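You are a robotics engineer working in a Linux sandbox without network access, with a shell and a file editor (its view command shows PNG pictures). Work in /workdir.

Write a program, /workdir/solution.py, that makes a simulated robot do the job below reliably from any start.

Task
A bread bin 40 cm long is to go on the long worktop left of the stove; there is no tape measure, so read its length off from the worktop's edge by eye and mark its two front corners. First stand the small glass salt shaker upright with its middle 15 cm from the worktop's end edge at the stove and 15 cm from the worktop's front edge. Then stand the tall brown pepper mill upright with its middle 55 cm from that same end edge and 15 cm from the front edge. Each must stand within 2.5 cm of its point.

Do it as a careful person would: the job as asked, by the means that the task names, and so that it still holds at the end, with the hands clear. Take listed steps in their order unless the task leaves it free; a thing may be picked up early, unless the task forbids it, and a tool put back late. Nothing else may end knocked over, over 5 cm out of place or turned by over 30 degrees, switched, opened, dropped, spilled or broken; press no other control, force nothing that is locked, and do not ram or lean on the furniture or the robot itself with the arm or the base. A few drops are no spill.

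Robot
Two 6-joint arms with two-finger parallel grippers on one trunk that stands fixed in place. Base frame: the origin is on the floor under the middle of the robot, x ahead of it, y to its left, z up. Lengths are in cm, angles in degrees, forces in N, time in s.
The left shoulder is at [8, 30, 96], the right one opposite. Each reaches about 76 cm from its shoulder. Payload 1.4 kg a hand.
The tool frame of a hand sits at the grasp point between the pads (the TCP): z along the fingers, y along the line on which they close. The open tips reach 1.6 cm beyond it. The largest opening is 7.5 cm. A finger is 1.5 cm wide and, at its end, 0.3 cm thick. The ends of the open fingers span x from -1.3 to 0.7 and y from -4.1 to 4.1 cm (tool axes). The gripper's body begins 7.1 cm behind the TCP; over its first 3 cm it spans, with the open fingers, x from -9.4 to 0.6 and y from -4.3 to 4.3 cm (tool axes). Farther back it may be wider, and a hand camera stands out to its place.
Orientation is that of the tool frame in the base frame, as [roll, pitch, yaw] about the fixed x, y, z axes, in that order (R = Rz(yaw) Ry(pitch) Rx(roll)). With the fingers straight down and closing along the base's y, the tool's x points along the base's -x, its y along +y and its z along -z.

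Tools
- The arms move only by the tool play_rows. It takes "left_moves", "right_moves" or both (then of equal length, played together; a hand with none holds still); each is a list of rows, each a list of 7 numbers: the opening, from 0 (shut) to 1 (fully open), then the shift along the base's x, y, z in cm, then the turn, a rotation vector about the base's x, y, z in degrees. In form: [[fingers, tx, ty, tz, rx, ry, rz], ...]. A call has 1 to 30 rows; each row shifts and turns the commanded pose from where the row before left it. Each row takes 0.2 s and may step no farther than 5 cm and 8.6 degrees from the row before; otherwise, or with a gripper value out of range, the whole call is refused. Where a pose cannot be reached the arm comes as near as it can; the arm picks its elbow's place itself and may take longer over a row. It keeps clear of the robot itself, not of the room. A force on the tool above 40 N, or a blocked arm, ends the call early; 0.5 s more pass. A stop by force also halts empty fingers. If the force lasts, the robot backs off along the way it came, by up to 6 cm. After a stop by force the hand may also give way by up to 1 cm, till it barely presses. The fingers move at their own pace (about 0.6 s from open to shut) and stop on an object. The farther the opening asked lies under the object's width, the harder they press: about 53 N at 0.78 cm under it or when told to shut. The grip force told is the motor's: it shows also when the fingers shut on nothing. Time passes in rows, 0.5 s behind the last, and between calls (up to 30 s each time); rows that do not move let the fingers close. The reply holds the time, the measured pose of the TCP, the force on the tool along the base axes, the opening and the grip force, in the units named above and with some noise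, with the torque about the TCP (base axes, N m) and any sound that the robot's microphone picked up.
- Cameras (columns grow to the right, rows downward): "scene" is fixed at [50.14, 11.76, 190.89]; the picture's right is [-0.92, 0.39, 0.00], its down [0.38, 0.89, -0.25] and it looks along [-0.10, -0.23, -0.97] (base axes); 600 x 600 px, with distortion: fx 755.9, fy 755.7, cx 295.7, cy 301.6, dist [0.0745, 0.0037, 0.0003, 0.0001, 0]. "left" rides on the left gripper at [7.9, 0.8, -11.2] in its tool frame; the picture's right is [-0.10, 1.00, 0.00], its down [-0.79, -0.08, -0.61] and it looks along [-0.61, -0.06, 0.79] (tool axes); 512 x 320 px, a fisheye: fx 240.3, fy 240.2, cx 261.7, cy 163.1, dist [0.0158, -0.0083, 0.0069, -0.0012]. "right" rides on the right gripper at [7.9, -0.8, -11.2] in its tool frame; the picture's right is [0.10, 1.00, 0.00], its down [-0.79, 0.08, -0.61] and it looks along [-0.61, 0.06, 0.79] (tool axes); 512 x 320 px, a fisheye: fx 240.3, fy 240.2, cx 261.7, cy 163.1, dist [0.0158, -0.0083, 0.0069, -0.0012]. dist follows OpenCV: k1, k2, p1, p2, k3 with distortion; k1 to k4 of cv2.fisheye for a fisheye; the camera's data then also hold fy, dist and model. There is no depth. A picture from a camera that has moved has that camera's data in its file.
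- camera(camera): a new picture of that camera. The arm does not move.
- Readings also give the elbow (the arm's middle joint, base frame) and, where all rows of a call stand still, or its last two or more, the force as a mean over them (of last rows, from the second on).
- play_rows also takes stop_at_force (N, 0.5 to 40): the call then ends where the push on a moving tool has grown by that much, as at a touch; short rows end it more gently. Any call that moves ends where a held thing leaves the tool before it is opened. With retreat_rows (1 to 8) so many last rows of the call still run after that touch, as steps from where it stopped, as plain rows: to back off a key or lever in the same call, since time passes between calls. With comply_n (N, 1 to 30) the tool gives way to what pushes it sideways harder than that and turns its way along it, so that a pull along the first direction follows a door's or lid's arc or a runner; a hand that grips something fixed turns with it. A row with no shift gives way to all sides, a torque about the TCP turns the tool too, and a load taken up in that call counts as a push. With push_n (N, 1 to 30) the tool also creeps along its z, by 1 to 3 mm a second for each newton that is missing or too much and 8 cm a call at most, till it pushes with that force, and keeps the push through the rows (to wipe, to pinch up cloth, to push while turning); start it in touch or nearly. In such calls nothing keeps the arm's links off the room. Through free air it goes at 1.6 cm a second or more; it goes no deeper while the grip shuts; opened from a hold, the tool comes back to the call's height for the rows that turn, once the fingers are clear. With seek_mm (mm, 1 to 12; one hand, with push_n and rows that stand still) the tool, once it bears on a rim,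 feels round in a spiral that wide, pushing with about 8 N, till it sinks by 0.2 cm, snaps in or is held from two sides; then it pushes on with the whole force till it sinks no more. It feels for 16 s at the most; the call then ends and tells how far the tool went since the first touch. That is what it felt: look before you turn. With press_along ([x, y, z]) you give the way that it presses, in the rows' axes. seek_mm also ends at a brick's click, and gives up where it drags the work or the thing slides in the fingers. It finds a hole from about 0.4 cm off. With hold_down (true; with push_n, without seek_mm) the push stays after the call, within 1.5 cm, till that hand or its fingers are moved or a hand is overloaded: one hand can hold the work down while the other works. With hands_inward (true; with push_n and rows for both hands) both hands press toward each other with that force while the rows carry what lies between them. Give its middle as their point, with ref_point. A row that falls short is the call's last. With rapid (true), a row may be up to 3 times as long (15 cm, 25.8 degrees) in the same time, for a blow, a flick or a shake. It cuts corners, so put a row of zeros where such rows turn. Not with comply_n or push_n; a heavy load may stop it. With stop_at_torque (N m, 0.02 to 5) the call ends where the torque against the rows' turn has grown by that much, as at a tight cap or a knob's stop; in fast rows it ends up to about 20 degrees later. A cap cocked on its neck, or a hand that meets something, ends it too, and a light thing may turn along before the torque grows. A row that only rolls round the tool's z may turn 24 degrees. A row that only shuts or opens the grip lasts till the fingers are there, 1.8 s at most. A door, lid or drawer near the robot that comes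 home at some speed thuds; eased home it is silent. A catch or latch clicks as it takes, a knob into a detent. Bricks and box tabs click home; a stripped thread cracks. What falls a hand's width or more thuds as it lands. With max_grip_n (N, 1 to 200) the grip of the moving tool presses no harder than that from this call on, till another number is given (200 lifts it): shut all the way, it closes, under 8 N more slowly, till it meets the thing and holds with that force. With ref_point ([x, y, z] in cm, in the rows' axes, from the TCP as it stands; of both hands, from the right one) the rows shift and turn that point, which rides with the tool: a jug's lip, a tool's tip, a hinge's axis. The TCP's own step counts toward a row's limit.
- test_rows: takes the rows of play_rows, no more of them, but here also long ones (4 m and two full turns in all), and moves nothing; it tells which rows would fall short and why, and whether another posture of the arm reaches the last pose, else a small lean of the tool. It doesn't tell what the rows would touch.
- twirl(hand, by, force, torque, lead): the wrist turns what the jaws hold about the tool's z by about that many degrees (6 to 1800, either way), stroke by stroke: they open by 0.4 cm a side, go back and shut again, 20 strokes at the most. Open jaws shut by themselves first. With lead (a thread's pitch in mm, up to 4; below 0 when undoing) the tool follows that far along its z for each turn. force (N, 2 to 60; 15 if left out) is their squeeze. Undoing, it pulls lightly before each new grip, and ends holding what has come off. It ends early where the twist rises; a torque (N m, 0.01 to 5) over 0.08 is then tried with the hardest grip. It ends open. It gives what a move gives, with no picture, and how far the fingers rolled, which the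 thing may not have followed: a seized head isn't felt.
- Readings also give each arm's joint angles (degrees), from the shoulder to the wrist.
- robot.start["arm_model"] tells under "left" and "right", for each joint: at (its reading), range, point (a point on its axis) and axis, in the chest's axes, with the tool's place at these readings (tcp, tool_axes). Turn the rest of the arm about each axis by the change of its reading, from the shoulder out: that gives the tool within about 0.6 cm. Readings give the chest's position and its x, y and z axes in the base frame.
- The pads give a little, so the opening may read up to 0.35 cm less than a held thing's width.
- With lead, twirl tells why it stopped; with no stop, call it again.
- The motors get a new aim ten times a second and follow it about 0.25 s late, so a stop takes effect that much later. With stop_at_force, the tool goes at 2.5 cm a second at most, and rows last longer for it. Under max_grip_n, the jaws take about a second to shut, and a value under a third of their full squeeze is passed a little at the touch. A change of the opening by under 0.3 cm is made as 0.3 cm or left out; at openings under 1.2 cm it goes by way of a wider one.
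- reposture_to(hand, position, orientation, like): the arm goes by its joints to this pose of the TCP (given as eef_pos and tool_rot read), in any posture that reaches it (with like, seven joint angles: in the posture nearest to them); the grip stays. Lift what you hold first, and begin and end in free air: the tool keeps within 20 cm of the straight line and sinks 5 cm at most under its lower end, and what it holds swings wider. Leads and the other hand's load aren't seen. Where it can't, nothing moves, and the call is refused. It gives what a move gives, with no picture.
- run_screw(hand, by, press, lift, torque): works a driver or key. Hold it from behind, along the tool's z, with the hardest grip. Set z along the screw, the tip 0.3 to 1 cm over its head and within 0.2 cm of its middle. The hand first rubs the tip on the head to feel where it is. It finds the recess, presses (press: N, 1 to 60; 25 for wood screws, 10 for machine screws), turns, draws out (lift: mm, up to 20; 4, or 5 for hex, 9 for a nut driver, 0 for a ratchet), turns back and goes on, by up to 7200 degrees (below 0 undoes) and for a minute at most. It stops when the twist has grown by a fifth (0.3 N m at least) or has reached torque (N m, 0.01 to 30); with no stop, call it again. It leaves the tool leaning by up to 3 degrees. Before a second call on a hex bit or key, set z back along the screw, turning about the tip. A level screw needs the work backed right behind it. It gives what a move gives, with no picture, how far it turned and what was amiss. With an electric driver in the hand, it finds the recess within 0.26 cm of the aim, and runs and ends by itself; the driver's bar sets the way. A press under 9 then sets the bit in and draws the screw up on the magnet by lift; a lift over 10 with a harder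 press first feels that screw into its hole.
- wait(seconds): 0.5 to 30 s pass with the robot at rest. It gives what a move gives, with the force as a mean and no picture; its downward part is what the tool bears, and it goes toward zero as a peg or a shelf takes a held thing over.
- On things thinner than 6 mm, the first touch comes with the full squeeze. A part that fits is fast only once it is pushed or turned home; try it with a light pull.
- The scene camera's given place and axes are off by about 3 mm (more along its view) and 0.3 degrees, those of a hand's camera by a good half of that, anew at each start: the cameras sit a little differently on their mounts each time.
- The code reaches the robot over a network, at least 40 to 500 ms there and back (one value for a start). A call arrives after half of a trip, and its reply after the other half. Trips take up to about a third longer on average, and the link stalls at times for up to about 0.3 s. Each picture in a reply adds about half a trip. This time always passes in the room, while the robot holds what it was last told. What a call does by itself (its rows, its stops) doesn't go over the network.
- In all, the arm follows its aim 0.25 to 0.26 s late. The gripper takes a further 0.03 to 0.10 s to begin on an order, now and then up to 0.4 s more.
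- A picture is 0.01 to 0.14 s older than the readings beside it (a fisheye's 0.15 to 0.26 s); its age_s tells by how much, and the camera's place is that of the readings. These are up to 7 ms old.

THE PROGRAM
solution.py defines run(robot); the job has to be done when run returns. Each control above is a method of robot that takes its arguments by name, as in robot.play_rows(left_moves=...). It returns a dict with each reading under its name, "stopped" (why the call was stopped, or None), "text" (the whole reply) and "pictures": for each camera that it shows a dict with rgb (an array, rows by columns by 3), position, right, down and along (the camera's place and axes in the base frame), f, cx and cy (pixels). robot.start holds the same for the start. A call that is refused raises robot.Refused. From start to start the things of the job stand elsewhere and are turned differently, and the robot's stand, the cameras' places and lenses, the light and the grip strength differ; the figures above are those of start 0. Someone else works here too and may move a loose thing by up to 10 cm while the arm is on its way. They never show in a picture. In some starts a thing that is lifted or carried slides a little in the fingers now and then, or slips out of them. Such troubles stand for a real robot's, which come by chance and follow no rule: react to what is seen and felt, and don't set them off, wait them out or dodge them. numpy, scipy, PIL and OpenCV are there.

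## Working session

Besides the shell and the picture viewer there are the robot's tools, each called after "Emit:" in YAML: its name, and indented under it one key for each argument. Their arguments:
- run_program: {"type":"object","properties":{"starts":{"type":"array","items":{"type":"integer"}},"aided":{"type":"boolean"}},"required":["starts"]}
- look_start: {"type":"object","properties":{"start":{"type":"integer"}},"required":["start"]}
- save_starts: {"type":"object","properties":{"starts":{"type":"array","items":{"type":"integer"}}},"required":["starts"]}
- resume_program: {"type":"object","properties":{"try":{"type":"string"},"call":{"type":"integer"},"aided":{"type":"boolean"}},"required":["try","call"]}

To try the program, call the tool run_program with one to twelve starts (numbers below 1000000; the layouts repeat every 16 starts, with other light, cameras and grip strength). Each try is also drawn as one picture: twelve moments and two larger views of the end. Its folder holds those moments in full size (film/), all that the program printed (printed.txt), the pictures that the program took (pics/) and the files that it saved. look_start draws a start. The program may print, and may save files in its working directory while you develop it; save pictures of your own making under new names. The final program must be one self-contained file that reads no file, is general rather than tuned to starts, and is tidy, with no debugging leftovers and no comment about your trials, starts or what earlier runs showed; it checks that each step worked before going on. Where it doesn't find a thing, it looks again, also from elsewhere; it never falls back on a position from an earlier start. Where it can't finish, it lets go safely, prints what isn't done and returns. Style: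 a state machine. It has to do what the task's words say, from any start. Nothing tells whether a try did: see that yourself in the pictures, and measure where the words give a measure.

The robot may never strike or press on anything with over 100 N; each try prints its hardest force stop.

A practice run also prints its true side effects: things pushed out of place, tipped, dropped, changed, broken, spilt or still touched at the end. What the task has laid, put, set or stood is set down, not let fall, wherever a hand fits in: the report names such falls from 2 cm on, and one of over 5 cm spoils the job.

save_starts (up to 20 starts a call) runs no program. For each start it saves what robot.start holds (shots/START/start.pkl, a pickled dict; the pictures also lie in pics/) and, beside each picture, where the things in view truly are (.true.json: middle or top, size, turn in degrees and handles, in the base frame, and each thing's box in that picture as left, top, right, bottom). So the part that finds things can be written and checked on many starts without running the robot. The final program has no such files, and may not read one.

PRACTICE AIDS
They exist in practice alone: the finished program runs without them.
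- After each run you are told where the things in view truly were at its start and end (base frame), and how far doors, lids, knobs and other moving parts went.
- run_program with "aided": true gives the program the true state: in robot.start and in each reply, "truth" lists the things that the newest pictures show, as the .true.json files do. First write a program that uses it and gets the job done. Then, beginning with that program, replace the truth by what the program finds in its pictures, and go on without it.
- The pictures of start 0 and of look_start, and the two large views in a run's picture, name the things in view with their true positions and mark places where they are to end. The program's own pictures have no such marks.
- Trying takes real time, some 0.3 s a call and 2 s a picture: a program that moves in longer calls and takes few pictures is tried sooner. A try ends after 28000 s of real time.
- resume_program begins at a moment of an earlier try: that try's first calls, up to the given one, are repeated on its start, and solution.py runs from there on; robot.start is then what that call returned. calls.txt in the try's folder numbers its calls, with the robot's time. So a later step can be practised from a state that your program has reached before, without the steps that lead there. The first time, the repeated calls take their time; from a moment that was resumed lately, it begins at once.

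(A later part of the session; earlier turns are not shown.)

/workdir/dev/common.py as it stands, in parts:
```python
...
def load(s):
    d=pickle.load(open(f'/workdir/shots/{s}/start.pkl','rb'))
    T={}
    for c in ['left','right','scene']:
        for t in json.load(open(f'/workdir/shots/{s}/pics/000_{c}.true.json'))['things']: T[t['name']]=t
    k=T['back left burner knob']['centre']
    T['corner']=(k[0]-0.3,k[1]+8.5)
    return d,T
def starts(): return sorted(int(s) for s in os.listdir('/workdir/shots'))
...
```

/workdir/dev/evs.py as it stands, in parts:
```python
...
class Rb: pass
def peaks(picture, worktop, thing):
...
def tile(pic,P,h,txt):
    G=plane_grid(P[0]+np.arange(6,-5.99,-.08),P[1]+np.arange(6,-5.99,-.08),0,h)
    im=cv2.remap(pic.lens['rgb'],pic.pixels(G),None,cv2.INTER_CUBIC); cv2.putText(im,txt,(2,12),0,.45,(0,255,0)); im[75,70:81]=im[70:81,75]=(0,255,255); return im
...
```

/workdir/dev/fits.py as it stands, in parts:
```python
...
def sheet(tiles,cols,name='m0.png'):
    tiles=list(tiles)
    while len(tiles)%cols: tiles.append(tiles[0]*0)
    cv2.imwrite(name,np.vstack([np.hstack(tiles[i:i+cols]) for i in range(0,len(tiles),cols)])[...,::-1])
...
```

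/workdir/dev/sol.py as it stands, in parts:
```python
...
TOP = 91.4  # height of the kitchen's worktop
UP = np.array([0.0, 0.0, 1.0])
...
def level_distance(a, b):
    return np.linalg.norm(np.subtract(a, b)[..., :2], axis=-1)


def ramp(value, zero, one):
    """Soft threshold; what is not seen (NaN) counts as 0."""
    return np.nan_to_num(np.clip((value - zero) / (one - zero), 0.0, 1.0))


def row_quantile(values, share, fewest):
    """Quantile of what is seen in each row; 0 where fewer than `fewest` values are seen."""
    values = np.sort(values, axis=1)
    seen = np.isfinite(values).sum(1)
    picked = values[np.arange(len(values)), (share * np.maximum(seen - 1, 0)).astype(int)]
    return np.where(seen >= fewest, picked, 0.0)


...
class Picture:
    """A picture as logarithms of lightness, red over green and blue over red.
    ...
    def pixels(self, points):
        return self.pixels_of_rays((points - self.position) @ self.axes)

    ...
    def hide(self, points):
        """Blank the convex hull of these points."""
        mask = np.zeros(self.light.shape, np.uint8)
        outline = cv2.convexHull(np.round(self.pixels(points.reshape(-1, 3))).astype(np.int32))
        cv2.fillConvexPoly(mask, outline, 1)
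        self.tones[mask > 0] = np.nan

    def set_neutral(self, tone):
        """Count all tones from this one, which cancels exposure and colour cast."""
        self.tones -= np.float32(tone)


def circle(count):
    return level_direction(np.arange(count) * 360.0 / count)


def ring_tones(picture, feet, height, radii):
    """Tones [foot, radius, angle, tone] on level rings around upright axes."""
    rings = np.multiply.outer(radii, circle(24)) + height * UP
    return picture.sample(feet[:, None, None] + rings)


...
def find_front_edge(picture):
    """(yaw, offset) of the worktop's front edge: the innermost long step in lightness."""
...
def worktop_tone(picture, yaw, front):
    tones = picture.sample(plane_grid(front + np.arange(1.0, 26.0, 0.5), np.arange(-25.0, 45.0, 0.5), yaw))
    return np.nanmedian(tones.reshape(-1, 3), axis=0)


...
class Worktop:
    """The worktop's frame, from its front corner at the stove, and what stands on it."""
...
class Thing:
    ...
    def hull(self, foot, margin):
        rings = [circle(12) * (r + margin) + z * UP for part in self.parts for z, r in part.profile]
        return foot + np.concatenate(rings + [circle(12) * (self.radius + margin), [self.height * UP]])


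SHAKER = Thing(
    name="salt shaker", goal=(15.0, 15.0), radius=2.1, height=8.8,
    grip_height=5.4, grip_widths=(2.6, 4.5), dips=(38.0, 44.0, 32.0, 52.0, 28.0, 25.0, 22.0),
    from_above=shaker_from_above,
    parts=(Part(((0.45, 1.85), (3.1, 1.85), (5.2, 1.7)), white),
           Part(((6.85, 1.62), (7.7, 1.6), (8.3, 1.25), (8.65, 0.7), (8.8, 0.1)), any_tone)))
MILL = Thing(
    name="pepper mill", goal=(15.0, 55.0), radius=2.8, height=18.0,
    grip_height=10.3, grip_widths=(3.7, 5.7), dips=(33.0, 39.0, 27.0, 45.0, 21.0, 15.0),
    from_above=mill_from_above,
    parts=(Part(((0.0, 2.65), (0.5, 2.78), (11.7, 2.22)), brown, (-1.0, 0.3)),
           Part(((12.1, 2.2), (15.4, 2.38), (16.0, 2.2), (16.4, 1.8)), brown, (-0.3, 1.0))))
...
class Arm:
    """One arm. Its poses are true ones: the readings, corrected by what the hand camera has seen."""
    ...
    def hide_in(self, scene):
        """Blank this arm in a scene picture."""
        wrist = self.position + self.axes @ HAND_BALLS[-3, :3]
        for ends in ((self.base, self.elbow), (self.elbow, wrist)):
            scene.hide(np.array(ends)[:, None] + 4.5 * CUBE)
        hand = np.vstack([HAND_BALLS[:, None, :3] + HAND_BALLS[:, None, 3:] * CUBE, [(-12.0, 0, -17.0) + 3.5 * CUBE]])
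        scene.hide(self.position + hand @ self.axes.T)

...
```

```bash
cd /workdir/dev && cat common.py evs.py fits.py t8.py; cat ../shots/2/pics/*scene.true.json 2>/dev/null | head -60; ls ../shots/2 ../shots/2/pics
```

```text
import pickle,json,os,numpy as np,cv2
def load(s):
    d=pickle.load(open(f'/workdir/shots/{s}/start.pkl','rb'))
    T={}
    for c in ['left','right','scene']:
        for t in json.load(open(f'/workdir/shots/{s}/pics/000_{c}.true.json'))['things']: T[t['name']]=t
    k=T['back left burner knob']['centre']
    T['corner']=(k[0]-0.3,k[1]+8.5)
    return d,T
def starts(): return sorted(int(s) for s in os.listdir('/workdir/shots'))
def project(p,P):
    P=np.asarray(P,float)-p['position']
    x,y,z=P@np.asarray(p['right']),P@np.asarray(p['down']),P@np.asarray(p['along'])
    k=p['dist']
    if p['model']=='fisheye':
        r=np.hypot(x,y)+1e-9; t=np.arctan2(r,z); t2=t*t
        s=t*(1+t2*(k[0]+t2*(k[1]+t2*(k[2]+t2*k[3]))))/r
        a,b=x*s,y*s
    else:
        x,y=x/z,y/z; r2=x*x+y*y; s=1+r2*(k[0]+r2*(k[1]+r2*k[4]))
        a=x*s+2*k[2]*x*y+k[3]*(r2+2*x*x); b=y*s+k[2]*(r2+2*y*y)+2*k[3]*x*y
    return np.stack([p['f']*a+p['cx'],p['fy']*b+p['cy']],-1)
from common import *
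import sol,sys
from sol import *
from fits import sheet
from multiprocessing import Pool
cv2.setNumThreads(1)
class Rb: pass
def peaks(picture, worktop, thing):
    feet = worktop.grid(0.4)[4:112, 4:]
    likeness = np.concatenate([thing.from_above(picture, rows.reshape(-1, 3)) for rows in np.array_split(feet, 9)]).reshape(feet.shape[:2])
    pk = np.argwhere(likeness == ndimage.maximum_filter(likeness, 13)); out=[]
    for peak in sorted(map(tuple, pk), key=lambda p: -likeness[p])[:5]:
        near = feet[peak] + lattice(span(0.7, 0.1), span(0.7, 0.1), [0.0]).reshape(-1, 3)
        v = thing.from_above(picture, near)
        if v.max()>1e-3: out.append((v.max(),np.average(near, axis=0, weights=v.astype(float) ** 4)))
    return sorted(out,key=lambda o:-o[0])
def tile(pic,P,h,txt):
    G=plane_grid(P[0]+np.arange(6,-5.99,-.08),P[1]+np.arange(6,-5.99,-.08),0,h)
    im=cv2.remap(pic.lens['rgb'],pic.pixels(G),None,cv2.INTER_CUBIC); cv2.putText(im,txt,(2,12),0,.45,(0,255,0)); im[75,70:81]=im[70:81,75]=(0,255,255); return im
def one(s):
    d,T=load(s); r=Rb(); r.start=d; pic=Picture(d['pictures']['scene'])
    for a in ('left','right'): Arm(r,a).hide_in(pic)
    yaw,f=find_front_edge(pic); pic.set_neutral(worktop_tone(pic,yaw,f)); e=find_end_edge(pic,yaw,f)
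    W=Worktop(yaw,f,T['corner'][1]); out=[(s,yaw,f-T['corner'][0],np.nan if e is None else (turn(yaw)@[f,e,0])[1]-T['corner'][1])]
    for t in (MILL,SHAKER):
        c=np.array([*T[t.name]['centre'][:2],TOP]); o=peaks(pic,W,t)
        g=([q for q in o if level_distance(q[1],c)<2.5]+[(0,c)])[0]; b=([q for q in o if level_distance(q[1],c)>=2.5]+[(0,c)])[0]
        h=t.height-1.2
        vis=np.isfinite(ring_tones(pic,c[None],h,[2.5])).mean()
        out.append((s,g[0] if vis>.9 else np.nan,*(g[1]-c)[:2],b[0],tile(pic,g[1],h,f'{s} {g[0]:.2f}'),tile(pic,b[1],h,f'{s} BAD {b[0]:.2f}')))
        pic.hide(t.hull(g[1],.15))
    return out
if __name__=='__main__':
    R=Pool(2).map(one,starts()); np.set_printoptions(precision=2,suppress=True,linewidth=150); tiles=[]
    E=np.array([r[0] for r in R]); print(np.nanpercentile(E,[0,5,50,95,100],axis=0)[:,1:].T,'no end',E[np.isnan(E[:,3]),0].astype(int),'far',E[abs(E[:,3])>1.6])
    for k in (1,2):
        A=np.array([r[k][:5] for r in R],float); print(np.nanpercentile(A,[0,2,10,50,90,98,100],axis=0)[:,1:].T,'hidden',A[np.isnan(A[:,1]),0])
        tiles+=[R[i][k][5] for i in np.argsort(A[:,1])[:12]]+[R[i][k][6] for i in np.argsort(-A[:,4])[:12]]
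    D=np.array([np.subtract(r[2][2:4],r[1][2:4]) for r in R]); print('salt-mill',D.mean(0),D.std(0),abs(D).max(0))
    sheet(tiles,12)
from common import *
from sol import *
import sys,glob
def fitpic(f):
    p=Picture(f['lens']); p.position=f['position']; p.axes=f['axes']
    p.tones[np.unpackbits(f['hidden']).reshape(320,512)>0]=np.nan
    p.set_neutral(np.nanmedian(p.tones.reshape(-1,3),axis=0)); return p
TH={t.name:t for t in (SHAKER,MILL)}
def draw(f,foot,txt,crop=True):
    p=fitpic(f); im=cv2.resize(f['lens']['rgb'],None,fx=2,fy=2,interpolation=cv2.INTER_CUBIC); im=(255*(im/255.)**.75).astype(np.uint8)
    h=cv2.resize(np.isnan(p.tones[...,0]).astype(np.uint8),None,fx=2,fy=2); im[(h-cv2.erode(h,None))>0]=(255,0,255)
    for part,pts,n in outline_probes(TH[f['name']],foot-p.position):
        for u in p.pixels(foot+pts)*2+.5: cv2.circle(im,(int(round(u[0])),int(round(u[1]))),1,(0,255,0),-1)
    im=im[::-1,::-1]
    im=(im[60:,330:690] if crop else im).copy(); cv2.putText(im,txt,(3,15),0,.5,(0,255,0)); return im
def sheet(tiles,cols,name='m0.png'):
    tiles=list(tiles)
    while len(tiles)%cols: tiles.append(tiles[0]*0)
    cv2.imwrite(name,np.vstack([np.hstack(tiles[i:i+cols]) for i in range(0,len(tiles),cols)])[...,::-1])
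if __name__=='__main__':
    tiles=[]
    for a in sys.argv[1:]:
        r,idx=a.split(':'); F=pickle.load(open(f'../runs/{r}/log.pkl','rb'))['fits']
        for i in map(int,idx.split(',')): tiles.append(draw(F[i],F[i]['out'][0],f"{r} {i} {F[i]['out'][1]:.2f}"))
    sheet(tiles,5)
from common import *
from sol import *
import time
class Rb: pass
for s in range(16):
    d,T=load(s); r=Rb(); r.start=d; arms=[Arm(r,'left'),Arm(r,'right')]
    if s==0: a=arms[0]; print(a.base,a.knuckle,a.wrist_link,a.upper_arm,a.forearm,a.linkage(a.position[None],a.axes),a.elbow)
    pic=Picture(d['pictures']['scene'])
    for a in arms: a.hide_in(pic); a.twist.matrix=Rotation.from_rotvec([0,-4,0],degrees=True).as_matrix()
    if s==0: print('dip',np.degrees(np.arcsin(-(hand_axes(0,35)@a.twist.matrix)[2,2])))
    yaw,f=find_front_edge(pic); pic.set_neutral(worktop_tone(pic,yaw,f))
    W=Worktop(0,*T['corner'])
    st={t:np.array([*T[t.name]['centre'][:2],TOP]) for t in (SHAKER,MILL)}
    for t,ft in st.items(): pic.hide(t.hull(ft,1.2))
    W.map_clutter(pic); P=Planner(W,arms)
    for t in (SHAKER,MILL):
        t0=time.time();p=P.plan(t,st[t],W.point(*t.goal),{o:q for o,q in st.items() if o is not t})
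        print(s,t.name,p and (p.pick.arm.side,p.pick.dip,round(float(p.pick.heading-p.pick.arm.bearing(p.pick.foot))),round(float(p.place.heading-p.pick.arm.bearing(p.place.foot))),round(float(p.cost),1),len(p.path)),round(time.time()-t0,1))
        st[t]=W.point(*t.goal)
{"time_s": 0.0, "things": [{"name": "salt shaker", "centre": [46.7, -9.6, 95.8], "size": [4.2, 4.2, 8.8], "yaw": -171.0, "tilt": 0, "foot_top_z": [91.4, 100.2], "box": [376, 286, 410, 321]}, {"name": "worktop", "top": [72.0, 36.6, 91.4], "size": [136.0, 70.0], "yaw": -90.0}, {"name": "pepper mill", "centre": [46.4, 10.8, 100.4], "size": [5.6, 5.6, 18.0], "yaw": 6.0, "tilt": 0, "foot_top_z": [91.4, 109.4], "box": [240, 215, 282, 278]}, {"name": "back left burner knob", "centre": [35.3, -41.5, 83.8], "handles": [[34.3, -41.5, 83.8]], "moves": "turns", "axis": [-1.0, 0.0, 0.0], "pivot": [36.3, -41.5, 83.8], "now": 0.0, "shut_open": [0.0, 165.0]}, {"name": "front left burner knob", "centre": [35.3, -51.5, 83.8], "handles": [[34.3, -51.5, 83.8]], "moves": "turns", "axis": [-1.0, 0.0, 0.0], "pivot": [36.3, -51.5, 83.8], "now": 0.0, "shut_open": [0.0, 165.0]}, {"name": "burner grate", "centre": [52.2, -50.0, 92.2], "size": [22.3, 23.0, 2.4], "yaw": -90.0, "tilt": 0, "foot_top_z": [91.0, 93.4], "box": [570, 345, 595, 423]}, {"name": "frying pan", "centre": [47.9, -59.2, 97.8], "size": [46.8, 26.5, 8.8], "yaw": -118.0, "tilt": 0, "foot_top_z": [93.4, 102.2], "handles": [[40.9, -72.3, 100.8]], "box": [593, 326, 601, 393]}, {"name": "wooden spoon", "centre": [50.2, -63.1, 98.5], "size": [30.5, 7.2, 1.0], "yaw": -123.0, "tilt": 18, "foot_top_z": [93.4, 103.6]}, {"name": "oven knob", "centre": [35.3, -71.7, 83.8], "handles": [[34.3, -71.7, 83.8]], "moves": "turns", "axis": [-1.0, 0.0, 0.0], "pivot": [36.3, -71.7, 83.8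], "now": 0.0, "shut_open": [0.0, 265.0]}, {"name": "right base cupboard door", "centre": [40.9, 47.1, 51.5], "handles": [[36.2, 63.2, 75.5]], "moves": "turns", "axis": [0.0, 0.0, 1.0], "pivot": [40.0, 27.4, 51.4], "now": 0.0, "shut_open": [0.0, 108.0], "box": [82, 275, 208, 325]}, {"name": "garlic dish", "centre": [69.5, -20.0, 93.7], "size": [8.3, 8.1, 4.7], "yaw": -90.0, "tilt": 0, "foot_top_z": [91.4, 96.1], "box": [485, 158, 545, 216]}]}../shots/2:
pics
start.pkl

../shots/2/pics:
000_left.json
000_left.png
000_left.true.json
000_right.json
000_right.png
000_right.true.json
000_scene.json
000_scene.png
000_scene.true.json
```

View /workdir/dev/m0.png

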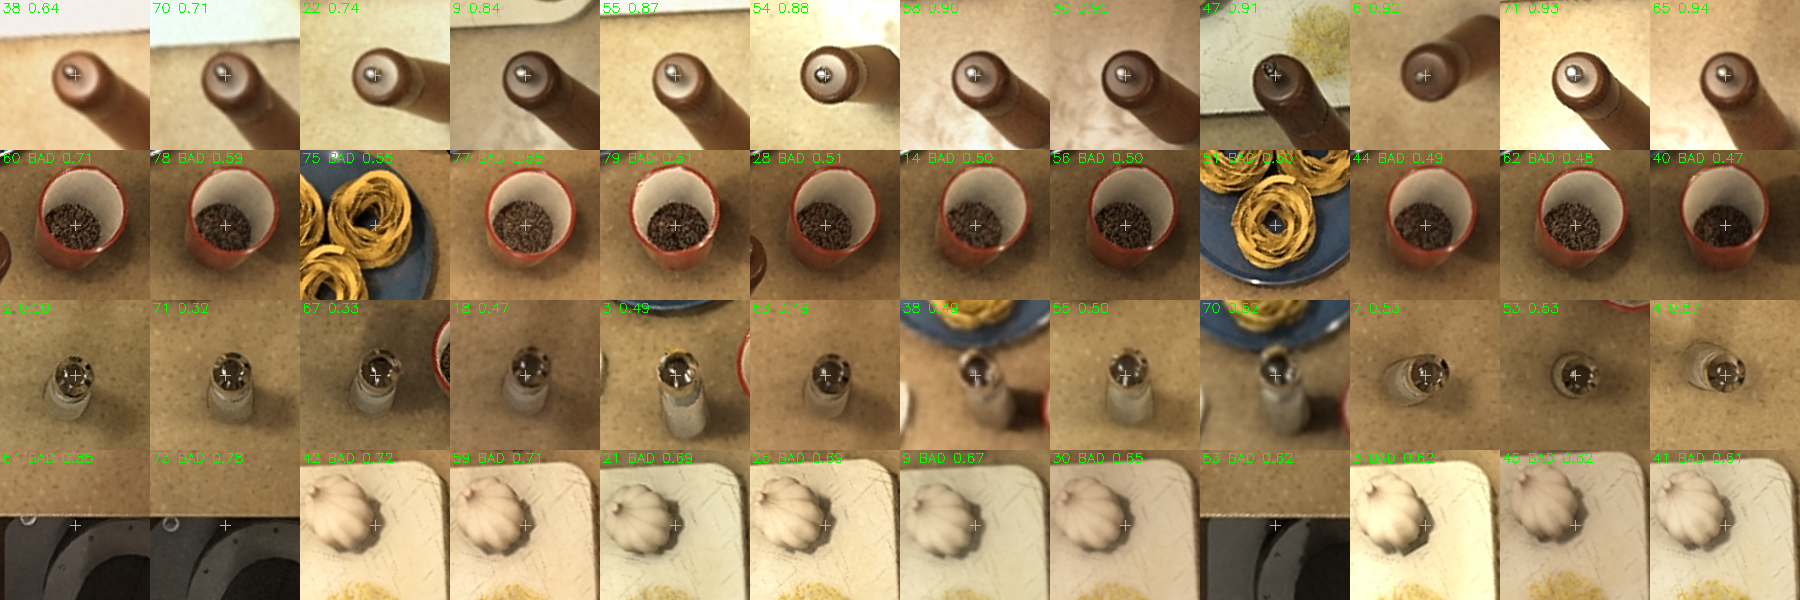

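View /workdir/start0/pics/000_scene.png

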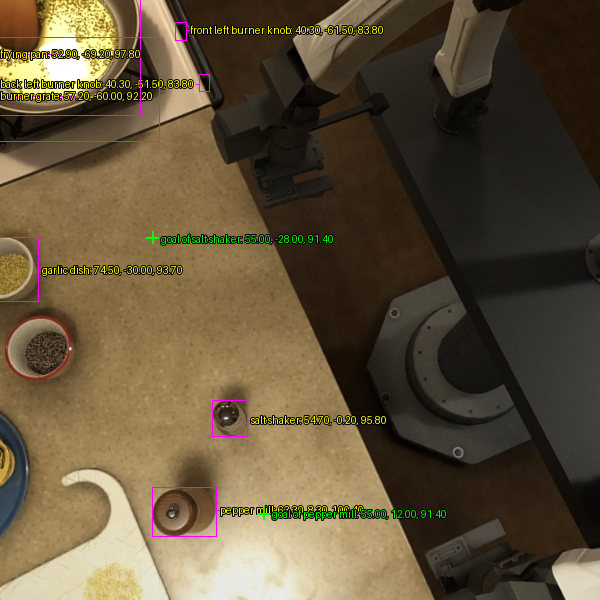

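```bash
cd /workdir/dev && cat > feat.py <<'EOF'
from common import *
from sol import *
from evs import peaks,Rb
from multiprocessing import Pool
import warnings; warnings.simplefilter('ignore')
def prep(s):
    d,T=load(s); r=Rb(); r.start=d; pic=Picture(d['pictures']['scene'])
    for a in ('left','right'): Arm(r,a).hide_in(pic)
    yaw,f=find_front_edge(pic); pic.set_neutral(worktop_tone(pic,yaw,f))
    W=Worktop(yaw,f,T['corner'][1]); out={}
    for t in (MILL,SHAKER):
        c=np.array([*T[t.name]['centre'][:2],TOP]); o=peaks(pic,W,t)
        g=([q for q in o if level_distance(q[1],c)<2.5]+[(0,c)])[0]
        out[t.name]=(g[1],[q[1] for q in o if level_distance(q[1],c)>=2.5 and (t is MILL or level_distance(q[1],out['pepper mill'][0])>6)],c)
    return s,pic,W,out
if __name__=='__main__':
    pickle.dump(Pool(2).map(prep,starts()),open('prep.pkl','wb'))
EOF
time python3 feat.py
cat > feat2.py <<'EOF'
from common import *
from sol import *
import warnings; warnings.simplefilter('ignore')
np.set_printoptions(precision=2,suppress=True,linewidth=170)
D=pickle.load(open('prep.pkl','rb'))
def fs(p,feet):
    R=[0.3,0.7,1.05,1.4,2.1,2.6,3.4]
    L,Rd,B=np.moveaxis(ring_tones(p,feet,7.9,R),-1,0); F={}
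    for i,r in enumerate(R):
        F[f'L{r}']=np.nanmedian(L[:,i],1); F[f'R{r}']=np.nanmedian(Rd[:,i],1); F[f'B{r}']=np.nanmedian(B[:,i],1)
        F[f'rough{r}']=np.nanmean(abs(L[:,i]-np.roll(L[:,i],2,1)),1)
    dk=L[:,4:6].max(1)-L[:,:4].min(1)
    for q in (10,25,50): F[f'dk{q}']=np.nanpercentile(dk,q,axis=1)
    F['cap']=L[:,:4].mean((1,2))-np.nanmedian(L[:,5],1)
    F['capB']=B[:,:3].mean((1,2))-np.nanmedian(B[:,5],1)
    F['std']=L[:,:4].std((1,2))
    F['stdB']=B[:,:4].std((1,2))
    return F
P=[fs(p,o['salt shaker'][0][None]) for s,p,W,o in D]; N=[fs(p,np.array(o['salt shaker'][1])) for s,p,W,o in D if len(o['salt shaker'][1])]
for k in P[0]:
    a=np.concatenate([x[k] for x in P]); b=np.concatenate([x[k] for x in N]); lo,hi=np.nanpercentile(a,[0,100])
    print(f'{k:10}',np.nanpercentile(a,[0,5,50,95,100]),np.nanpercentile(b,[0,5,25,50,75,95,100]),'rejects',round(np.mean((b<lo)|(b>hi)),2))
EOF
python3 feat2.py
```

```text
L0.3       [-1.11 -1.05 -0.79 -0.41 -0.21] [-2.21 -1.38 -0.97 -0.78 -0.38  0.02  0.28] rejects 0.26
R0.3       [-0.11 -0.08 -0.02  0.02  0.08] [-0.22 -0.14 -0.06 -0.02  0.02  0.06  0.09] rejects 0.09
B0.3       [-0.12  0.    0.14  0.3   0.32] [-0.07 -0.02  0.04  0.11  0.23  0.44  0.6 ] rejects 0.09
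rough0.3   [0.03 0.06 0.18 0.23 0.3 ] [0.01 0.03 0.06 0.08 0.11 0.17 0.36] rejects 0.05
L0.7       [-1.2  -1.06 -0.84 -0.64 -0.55] [-2.   -1.25 -0.9  -0.74 -0.26  0.05  0.27] rejects 0.42
R0.7       [-0.06 -0.04  0.    0.05  0.06] [-0.21 -0.13 -0.05 -0.01  0.02  0.05  0.09] rejects 0.23
B0.7       [-0.13 -0.1   0.05  0.17  0.27] [-0.05  0.    0.05  0.09  0.19  0.39  0.57] rejects 0.11
rough0.7   [0.08 0.11 0.26 0.44 0.53] [0.04 0.11 0.14 0.17 0.22 0.29 0.45] rejects 0.02
L1.05      [-1.11 -1.01 -0.82 -0.5  -0.28] [-1.79 -1.12 -0.86 -0.7  -0.06  0.27  0.39] rejects 0.37
R1.05      [-0.03 -0.01  0.04  0.07  0.08] [-0.17 -0.11 -0.05 -0.01  0.02  0.05  0.14] rejects 0.33
B1.05      [-0.19 -0.17 -0.06  0.06  0.11] [-0.16 -0.02  0.04  0.08  0.16  0.34  0.47] rejects 0.4
rough1.05  [0.16 0.21 0.29 0.39 0.53] [0.1  0.16 0.2  0.23 0.27 0.38 0.59] rejects 0.06
L1.4       [-0.82 -0.7  -0.49 -0.17  0.  ] [-1.58 -1.02 -0.76 -0.56  0.01  0.34  0.54] rejects 0.45
R1.4       [-0.04 -0.02  0.02  0.05  0.06] [-0.13 -0.1  -0.04 -0.01  0.01  0.04  0.1 ] rejects 0.31
B1.4       [-0.17 -0.11 -0.03  0.07  0.1 ] [-0.13 -0.05  0.03  0.09  0.15  0.3   0.38] rejects 0.43
rough1.4   [0.11 0.17 0.26 0.34 0.38] [0.12 0.17 0.21 0.24 0.29 0.41 0.63] rejects 0.08
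L2.1       [-0.45 -0.41 -0.16  0.05  0.22] [-1.12 -0.85 -0.52 -0.31  0.12  0.45  0.6 ] rejects 0.49
R2.1       [-0.08 -0.04  0.01  0.03  0.05] [-0.16 -0.11 -0.05 -0.02  0.01  0.03  0.06] rejects 0.19
B2.1       [-0.13 -0.1  -0.02  0.14  0.23] [-0.15 -0.08  0.01  0.1   0.19  0.31  0.38] rejects 0.18
rough2.1   [0.07 0.08 0.11 0.2  0.26] [0.09 0.16 0.19 0.24 0.29 0.38 0.65] rejects 0.4
L2.6       [-0.49 -0.39 -0.14  0.08  0.22] [-1.08 -0.84 -0.42 -0.17  0.12  0.47  0.64] rejects 0.39
R2.6       [-0.09 -0.04  0.01  0.04  0.05] [-0.16 -0.12 -0.06 -0.02  0.01  0.03  0.06] rejects 0.17
B2.6       [-0.15 -0.11 -0.04  0.13  0.26] [-0.15 -0.09 -0.01  0.1   0.19  0.32  0.4 ] rejects 0.14
rough2.6   [0.06 0.08 0.11 0.17 0.24] [0.09 0.12 0.18 0.25 0.29 0.36 0.51] rejects 0.56
L3.4       [-0.48 -0.36 -0.13  0.09  0.24] [-1.07 -0.81 -0.46 -0.28  0.15  0.49  0.63] rejects 0.44
R3.4       [-0.1  -0.03  0.01  0.04  0.05] [-0.17 -0.12 -0.05  0.    0.03  0.13  0.21] rejects 0.31
B3.4       [-0.16 -0.11 -0.04  0.1   0.3 ] [-0.19 -0.14 -0.06  0.02  0.14  0.31  0.41] rejects 0.12
rough3.4   [0.07 0.09 0.12 0.26 0.29] [0.07 0.09 0.17 0.25 0.32 0.41 0.54] rejects 0.37
dk10       [0.05 0.32 0.56 0.74 0.93] [-0.32 -0.07  0.07  0.17  0.26  0.53  1.16] rejects 0.23
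dk25       [0.28 0.51 0.69 0.82 1.  ] [-0.07  0.03  0.22  0.34  0.47  0.67  1.55] rejects 0.39
dk50       [0.54 0.69 0.83 0.99 1.14] [0.   0.19 0.62 0.75 0.85 1.02 1.81] rejects 0.23
cap        [-0.87 -0.68 -0.54 -0.31 -0.24] [-1.16 -0.73 -0.55 -0.43 -0.22 -0.08  0.15] rejects 0.27
capB       [-0.17 -0.    0.1   0.17  0.21] [-0.31 -0.17 -0.11 -0.02  0.13  0.4   0.51] rejects 0.2
std        [0.23 0.28 0.34 0.42 0.45] [0.16 0.21 0.27 0.31 0.35 0.46 0.86] rejects 0.13
stdB       [0.11 0.13 0.16 0.19 0.2 ] [0.04 0.06 0.1  0.12 0.15 0.38 0.41] rejects 0.5
real	1m1.200s
user	1m47.799s
sys	0m9.256s
```

```bash
cd /workdir/dev && cat > ev2.py <<'EOF'
from common import *
from sol import *
import sys,dataclasses,warnings; warnings.simplefilter('ignore')
from evs import peaks,tile
from fits import sheet
from multiprocessing import Pool
exec(open('newdet.py').read())
D=pickle.load(open('prep.pkl','rb'))
t=dataclasses.replace(SHAKER,from_above=shaker_from_above) if sys.argv[1]=='s' else dataclasses.replace(MILL,from_above=mill_from_above)
def one(i):
    s,pic,W,o=D[i]; c=o[t.name][2]
    if t.name=='salt shaker': pic.hide(MILL.hull(o['pepper mill'][0],.15))
    o=peaks(pic,W,t)
    g=([q for q in o if level_distance(q[1],c)<2.5]+[(0,c)])[0]; b=([q for q in o if level_distance(q[1],c)>=2.5]+[(0,c)])[0]; h=t.height-1.2
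    return (s,g[0],*(g[1]-c)[:2],b[0],tile(pic,g[1],h,f'{s} {g[0]:.2f}'),tile(pic,b[1],h,f'{s} BAD {b[0]:.2f}'))
R=Pool(2).map(one,range(len(D))); np.set_printoptions(precision=2,suppress=True,linewidth=150)
A=np.array([r[:5] for r in R],float); print(np.nanpercentile(A,[0,2,10,50,90,98,100],axis=0)[:,1:].T); print(np.sort(A[:,1]-A[:,4])[:8])
sheet([R[i][5] for i in np.argsort(A[:,1])[:12]]+[R[i][6] for i in np.argsort(-A[:,4])[:12]],12)
EOF
cat > newdet.py <<'EOF'
def shaker_from_above(picture, feet):
    light, red, blue = np.moveaxis(ring_tones(picture, feet, 7.9, [0.3, 0.7, 1.05, 1.4, 2.05, 2.6]), -1, 0)
    around = np.sort(light[:, 5], axis=1)[:, 11]
    dark = np.sort(light[:, 4:].max(1) - light[:, 1:4].min(1), axis=1)
    disc = ramp(dark[:, 2:12].mean(1), 0.05, 0.65) * ramp(light[:, 1:3].mean((1, 2)) - around, -0.1, -0.45)
    chrome = ramp(light[:, :4].std((1, 2)), 0.12, 0.25) * ramp(light[:, 1].mean(1), -0.25, -0.55)
    tint = blue[:, :2].mean((1, 2))
    grey = ramp(tint - blue[:, 3].mean(1), -0.03, 0.08) * ramp(tint, 0.6, 0.4) * ramp(np.abs(red[:, :4].mean((1, 2))), 0.2, 0.08)
    rough = np.sort(np.abs(light[:, 5] - np.roll(light[:, 5], 2, 1)), axis=1)[:, :16].mean(1)
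    plain = ramp(rough, 0.2, 0.1) * ramp(around, -0.9, -0.55)
    return disc * chrome * grey * plain
EOF
time python3 ev2.py s
```

```text
[[ 0.61  0.66  0.87  1.    1.    1.    1.  ]
 [-1.25 -0.89 -0.63 -0.23  0.52  0.83  0.96]
 [-0.85 -0.58 -0.26  0.2   0.72  1.13  1.36]
 [ 0.    0.    0.    0.95  1.    1.    1.  ]]
[-0.39 -0.31 -0.28 -0.18 -0.16 -0.14 -0.12 -0.09]
real	0m21.525s
user	0m34.531s
sys	0m6.573s
```

View /workdir/dev/m0.png

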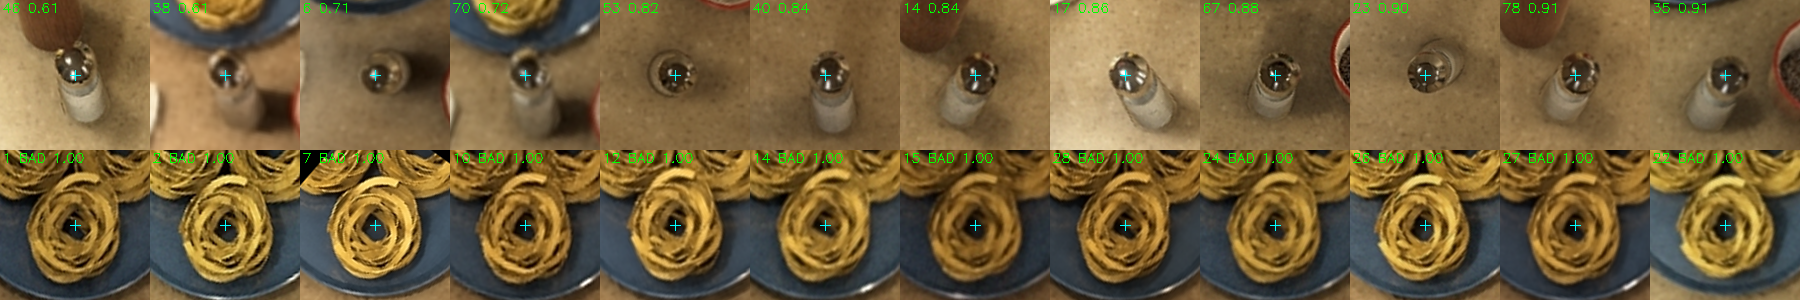

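```bash
cd /workdir/dev && cat > newdet.py <<'EOF'
def middle(values):
    return row_quantile(values, 0.5, 12)

def shaker_from_above(picture, feet):
    light, red, blue = np.moveaxis(ring_tones(picture, feet, 7.9, [0.3, 0.7, 1.05, 1.4, 2.05, 2.6]), -1, 0)
    around = middle(light[:, 5])
    outside = np.where(np.isfinite(light[:, 4:]), light[:, 4:], around[:, None, None])
    dark = np.sort(outside.max(1) - light[:, 1:4].min(1), axis=1)
    disc = ramp(dark[:, 2:12].mean(1), 0.05, 0.75) * ramp(light[:, 1:3].mean((1, 2)) - around, -0.1, -0.45)
    chrome = ramp(light[:, :4].std((1, 2)), 0.12, 0.25) * ramp(light[:, 1].mean(1), -0.25, -0.55)
    tint = blue[:, :2].mean((1, 2))
    grey = ramp(tint - blue[:, 3].mean(1), -0.05, 0.06) * ramp(tint, 0.6, 0.4) * ramp(np.abs(red[:, :4].mean((1, 2))), 0.2, 0.08)
    rough = middle(np.abs(outside[:, 1] - np.roll(outside[:, 1], 2, 1)))
    plain = ramp(rough, 0.3, 0.15) * ramp(around, -0.9, -0.55) * ramp(middle(blue[:, 5]), -0.4, -0.2)
    return disc * chrome * grey * plain
EOF
time python3 ev2.py s
```

```text
[[ 0.56  0.61  0.78  0.99  1.    1.    1.  ]
 [-1.25 -0.86 -0.65 -0.22  0.53  0.87  0.97]
 [-0.85 -0.57 -0.25  0.21  0.8   1.15  1.34]
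 [ 0.    0.    0.23  0.46  0.86  1.    1.  ]]
[-0.14 -0.04  0.    0.    0.    0.    0.02  0.02]
real	0m22.885s
user	0m36.701s
sys	0m7.083s
```

View /workdir/dev/m0.png

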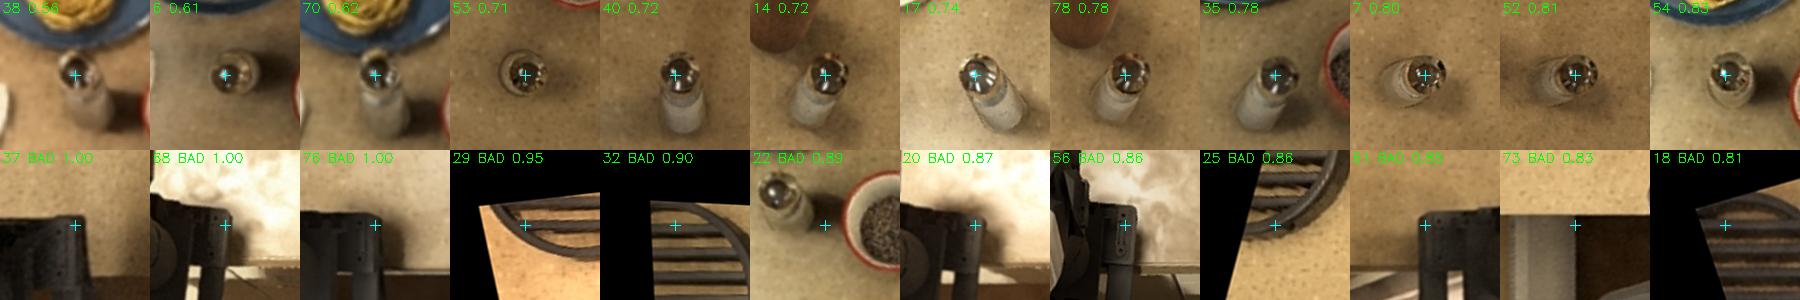

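```bash
cd /workdir/dev && cat > t9.py <<'EOF'
from common import *
from sol import *
import sys,dataclasses,warnings; warnings.simplefilter('ignore')
from evs import peaks,tile
from fits import sheet
exec(open('newdet.py').read())
D=pickle.load(open('prep.pkl','rb')); np.set_printoptions(precision=2,suppress=True,linewidth=200)
t=dataclasses.replace(SHAKER,from_above=shaker_from_above)
s,pic,W,o=D[22]; print(s,o)
pic.hide(MILL.hull(o['pepper mill'][0],.15))
pk=peaks(pic,W,t); print(pk)
im=pic.lens['rgb'].copy()
for v,f in pk: cv2.circle(im,tuple(map(int,pic.pixels(f+7.9*UP))),12,(0,255,0))
im[np.isnan(pic.tones[...,0])]//=2
cv2.imwrite('m0.png',cv2.resize(im,None,fx=1.5,fy=1.5)[...,::-1])
EOF
python3 t9.py
```

```text
22 {'pepper mill': (array([50.33, 46.98, 91.4 ]), [array([61.99,  9.78, 91.4 ]), array([61.92, 13.47, 91.4 ]), array([70.64, 20.55, 91.4 ]), array([74.42, 20.43, 91.4 ])], array([50.3, 46.8, 91.4])), 'salt shaker': (array([64.95, 21.42, 91.4 ]), [array([59.95, 71.71, 91.4 ]), array([66.79, 67.75, 91.4 ]), array([63.21, 68.59, 91.4 ])], array([65.2, 21. , 91.4]))}
[(np.float32(0.89437616), array([65.  , 21.35, 91.4 ])), (np.float32(0.889427), array([62.52, 17.31, 91.4 ])), (np.float32(0.4971248), array([59.56, 72.86, 91.4 ])), (np.float32(0.4480917), array([70.57, 68.77, 91.4 ])), (np.float32(0.24746086), array([63.71,  6.51, 91.4 ]))]
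```

View /workdir/dev/m0.png

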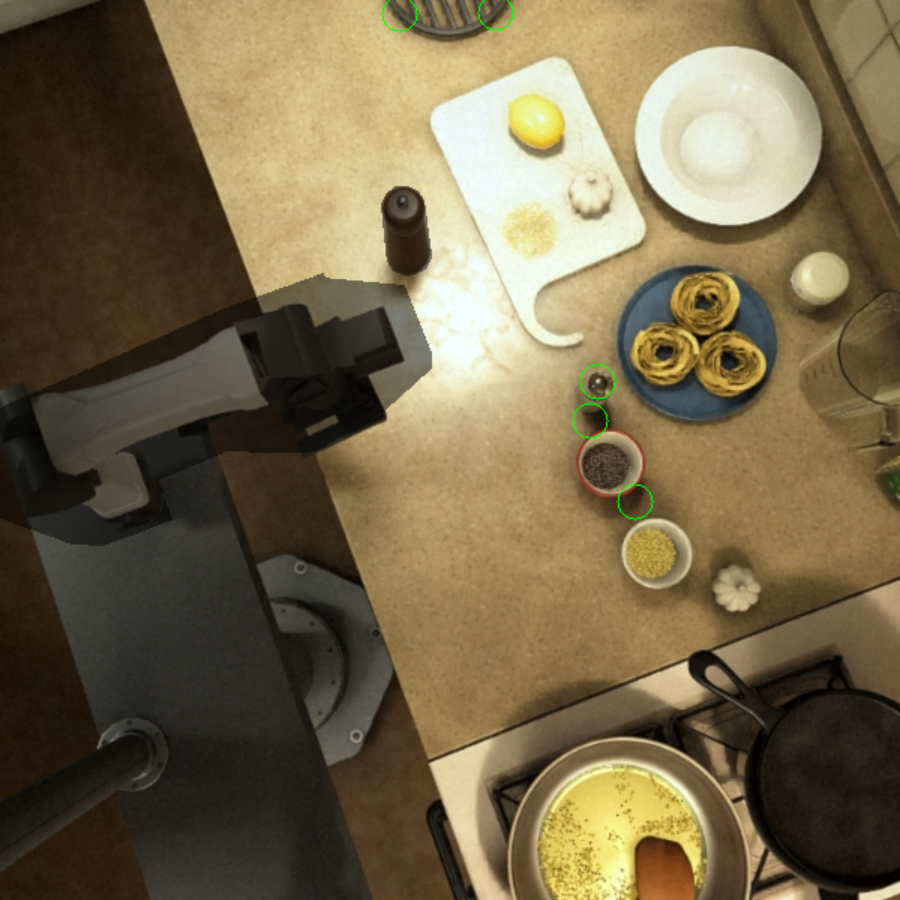

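```bash
cd /workdir/dev && cat >> t9.py <<'EOF'
a=cv2.resize(pic.lens['rgb'][225:345,340:460],None,fx=5,fy=5,interpolation=cv2.INTER_CUBIC)
b=cv2.resize(tile(pic,pk[1][1],7.6,'x'),(600,600))
cv2.imwrite('m0.png',np.hstack([a,b])[...,::-1])
print(ring_tones(pic,pk[1][1][None],7.9,[.3,.7,1.05,1.4,2.05,2.6])[0,:,::2,0])
EOF
python3 t9.py | tail -7
```

```text
[(np.float32(0.89437616), array([65.  , 21.35, 91.4 ])), (np.float32(0.889427), array([62.52, 17.31, 91.4 ])), (np.float32(0.4971248), array([59.56, 72.86, 91.4 ])), (np.float32(0.4480917), array([70.57, 68.77, 91.4 ])), (np.float32(0.24746086), array([63.71,  6.51, 91.4 ]))]
[[-1.37 -1.36 -1.27 -1.16 -1.02 -0.9  -0.83 -0.81 -0.86 -0.94 -1.07 -1.24]
 [-1.53 -1.54 -1.35 -1.09 -0.81 -0.59 -0.47 -0.47 -0.59 -0.83 -1.19 -1.39]
 [-1.65 -1.7  -1.16 -1.06 -0.57 -0.26 -0.23 -0.34 -0.42 -0.84 -1.29 -1.46]
 [-1.62 -1.66 -0.66 -0.65 -0.4  -0.14 -0.1  -0.2  -0.4  -0.73 -1.18 -1.48]
 [-1.19 -1.23 -0.3  -0.4  -0.15  0.    0.02 -0.12 -0.34  0.25  0.08 -1.3 ]
 [-0.6  -0.74 -0.57 -0.3  -0.05  0.02 -0.   -0.04  0.16  0.07  0.28 -0.62]]
```

View /workdir/dev/m0.png

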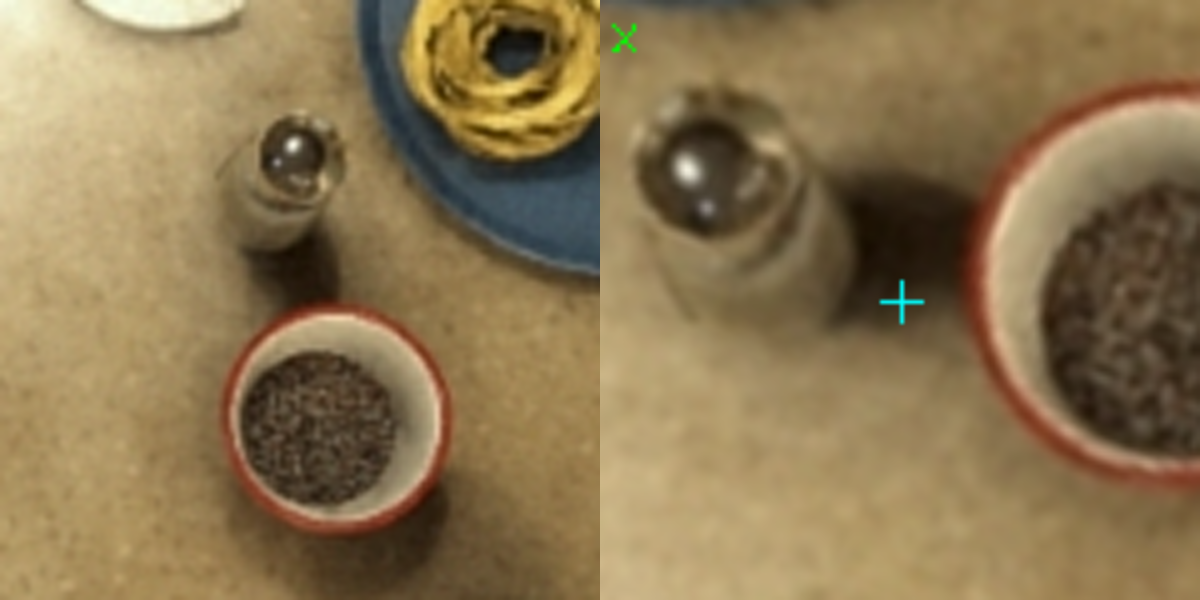

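```bash
cd /workdir/dev && cat > newdet.py <<'EOF'
def middle(values):
    return row_quantile(values, 0.5, 12)

def glints(picture):
    if not hasattr(picture,'gl'):
        picture.gl = cv2.dilate(cv2.morphologyEx(picture.light, cv2.MORPH_TOPHAT, np.ones((6, 6))), np.ones((11,11)))
    return picture.gl

def shaker_from_above(picture, feet):
    light, red, blue = np.moveaxis(ring_tones(picture, feet, 7.9, [0.3, 0.7, 1.05, 1.4, 2.05, 2.6]), -1, 0)
    around = middle(light[:, 5])
    seen = np.isfinite(light[:, 4:])
    outside = np.where(seen, light[:, 4:], around[:, None, None])
    dark = np.sort(outside.max(1) - light[:, 1:4].min(1), axis=1)
    disc = ramp(dark[:, 2:12].mean(1), 0.05, 0.75) * ramp(light[:, 1:3].mean((1, 2)) - around, -0.1, -0.45)
    g = cv2.remap(glints(picture), picture.pixels(feet + 8.2 * UP)[None], None, cv2.INTER_LINEAR)[0]
    shaker_from_above.g = g
    chrome = ramp(g, 0.3, 0.8) * ramp(light[:, 1].mean(1), -0.25, -0.55)
    tint = blue[:, :2].mean((1, 2))
    grey = ramp(tint - blue[:, 3].mean(1), -0.05, 0.06) * ramp(tint, 0.6, 0.4) * ramp(np.abs(red[:, :4].mean((1, 2))), 0.2, 0.08)
    rough = middle(np.abs(outside[:, 1] - np.roll(outside[:, 1], 2, 1)))
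    plain = ramp(rough, 0.3, 0.15) * ramp(around, -0.9, -0.55) * ramp(middle(blue[:, 5]), -0.4, -0.2)
    return disc * chrome * grey * plain * ramp(seen.mean((1, 2)), 0.6, 0.85)
EOF
time python3 ev2.py s
cat > t9.py <<'EOF'
from common import *
from sol import *
exec(open('newdet.py').read())
D=pickle.load(open('prep.pkl','rb')); np.set_printoptions(precision=2,suppress=True,linewidth=200)
G=[]
for s,pic,W,o in D:
    shaker_from_above(pic,o['salt shaker'][0][None]); G.append(shaker_from_above.g[0])
print(np.sort(G))
EOF
python3 t9.py
```

```text
[[ 0.52  0.61  0.78  0.99  1.    1.    1.  ]
 [-1.25 -0.86 -0.65 -0.22  0.53  0.87  0.97]
 [-0.85 -0.57 -0.25  0.21  0.79  1.15  1.34]
 [ 0.    0.    0.16  0.31  0.58  0.69  0.73]]
[0.13 0.18 0.26 0.27 0.27 0.3  0.31 0.33]
[0.77 0.81 0.83 0.85 0.9  0.95 0.97 0.97 1.01 1.04 1.05 1.06 1.07 1.09 1.1  1.1  1.13 1.13 1.13 1.14 1.15 1.15 1.15 1.15 1.16 1.16 1.16 1.17 1.17 1.17 1.17 1.18 1.18 1.19 1.19 1.2  1.2  1.2  1.21
 1.22 1.22 1.22 1.23 1.23 1.23 1.25 1.25 1.25 1.26 1.26 1.26 1.27 1.29 1.3  1.3  1.31 1.31 1.31 1.31 1.31 1.31 1.32 1.33 1.36 1.36 1.36 1.4  1.41 1.41 1.41 1.42 1.42 1.43 1.43 1.48 1.49 1.56 1.56
 1.6  1.68]
real	0m22.597s
user	0m36.221s
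sys	0m7.013s
```

View /workdir/dev/m0.png

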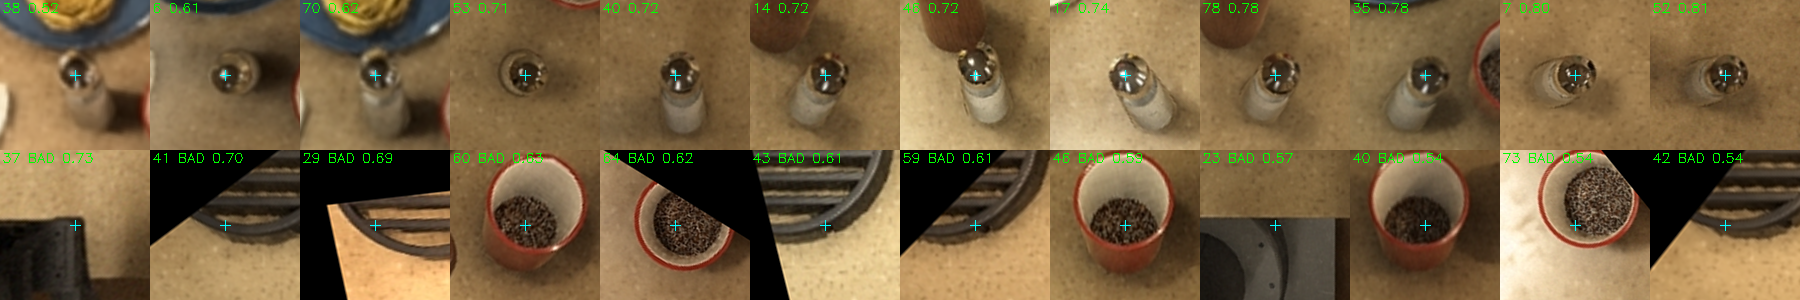

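```bash
cd /workdir/dev && cat > newdet.py <<'EOF'
def glints(picture):
    if not hasattr(picture,'gl'):
        picture.gl = cv2.dilate(cv2.morphologyEx(picture.light, cv2.MORPH_TOPHAT, np.ones((6, 6))), np.ones((11,11)))
    return picture.gl

def shaker_from_above(picture, feet):
    light, red, blue = np.moveaxis(ring_tones(picture, feet, 7.9, [0.3, 0.7, 1.05, 1.4, 2.05, 2.6]), -1, 0)
    low, around, high = (row_quantile(light[:, 5], share, 18) for share in (0.2, 0.5, 0.8))
    outside = np.where(np.isfinite(light[:, 4:]), light[:, 4:], around[:, None, None])
    dark = np.sort(outside.max(1) - light[:, 1:4].min(1), axis=1)
    disc = ramp(dark[:, 2:12].mean(1), 0.05, 0.65) * ramp(light[:, 1:3].mean((1, 2)) - around, -0.1, -0.4)
    g = cv2.remap(glints(picture), picture.pixels(feet + 8.2 * UP)[None], None, cv2.INTER_LINEAR)[0]
    chrome = ramp(g, 0.3, 0.8) * ramp(light[:, 1].mean(1), -0.25, -0.55)
    tint = blue[:, :2].mean((1, 2))
    grey = ramp(tint - blue[:, 3].mean(1), -0.05, 0.06) * ramp(tint, 0.6, 0.4) * ramp(np.abs(red[:, :4].mean((1, 2))), 0.2, 0.08)
    plain = ramp(high - low, 1.0, 0.5) * ramp(around, -0.9, -0.55) * ramp(row_quantile(blue[:, 5], 0.5, 18), -0.4, -0.2)
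    shaker_from_above.g=np.array([dark[:, 2:12].mean(1),light[:, 1:3].mean((1, 2)) - around,g,light[:, 1].mean(1),tint - blue[:, 3].mean(1),high-low,around]).T
    return disc * chrome * grey * plain * (high > low)
EOF
time python3 ev2.py s
cat > t9.py <<'EOF'
from common import *
from sol import *
exec(open('newdet.py').read())
D=pickle.load(open('prep.pkl','rb')); np.set_printoptions(precision=2,suppress=True,linewidth=200)
G=[]
for s,pic,W,o in D:
    shaker_from_above(pic,o['salt shaker'][0][None]); G.append(shaker_from_above.g[0])
print(np.percentile(G,[0,2,5,50,95,98,100],axis=0).T)
EOF
python3 t9.py
```

```text
[[ 0.55  0.61  0.91  1.    1.    1.    1.  ]
 [-1.27 -0.89 -0.65 -0.26  0.51  0.84  0.94]
 [-0.87 -0.58 -0.22  0.21  0.82  1.15  1.35]
 [ 0.    0.    0.    0.32  0.54  0.71  0.9 ]]
[0.02 0.1  0.27 0.29 0.31 0.32 0.33 0.34]
[[ 0.42  0.42  0.49  0.67  0.82  0.84  0.96]
 [-0.94 -0.9  -0.83 -0.61 -0.41 -0.39 -0.3 ]
 [ 0.77  0.82  0.9   1.22  1.49  1.58  1.68]
 [-1.14 -1.09 -1.01 -0.76 -0.6  -0.55 -0.49]
 [ 0.    0.05  0.07  0.17  0.24  0.27  0.3 ]
 [ 0.05  0.1   0.12  0.23  0.55  0.6   0.86]
 [-0.52 -0.42 -0.4  -0.15  0.08  0.18  0.21]]
real	0m24.351s
user	0m39.172s
sys	0m7.454s
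```

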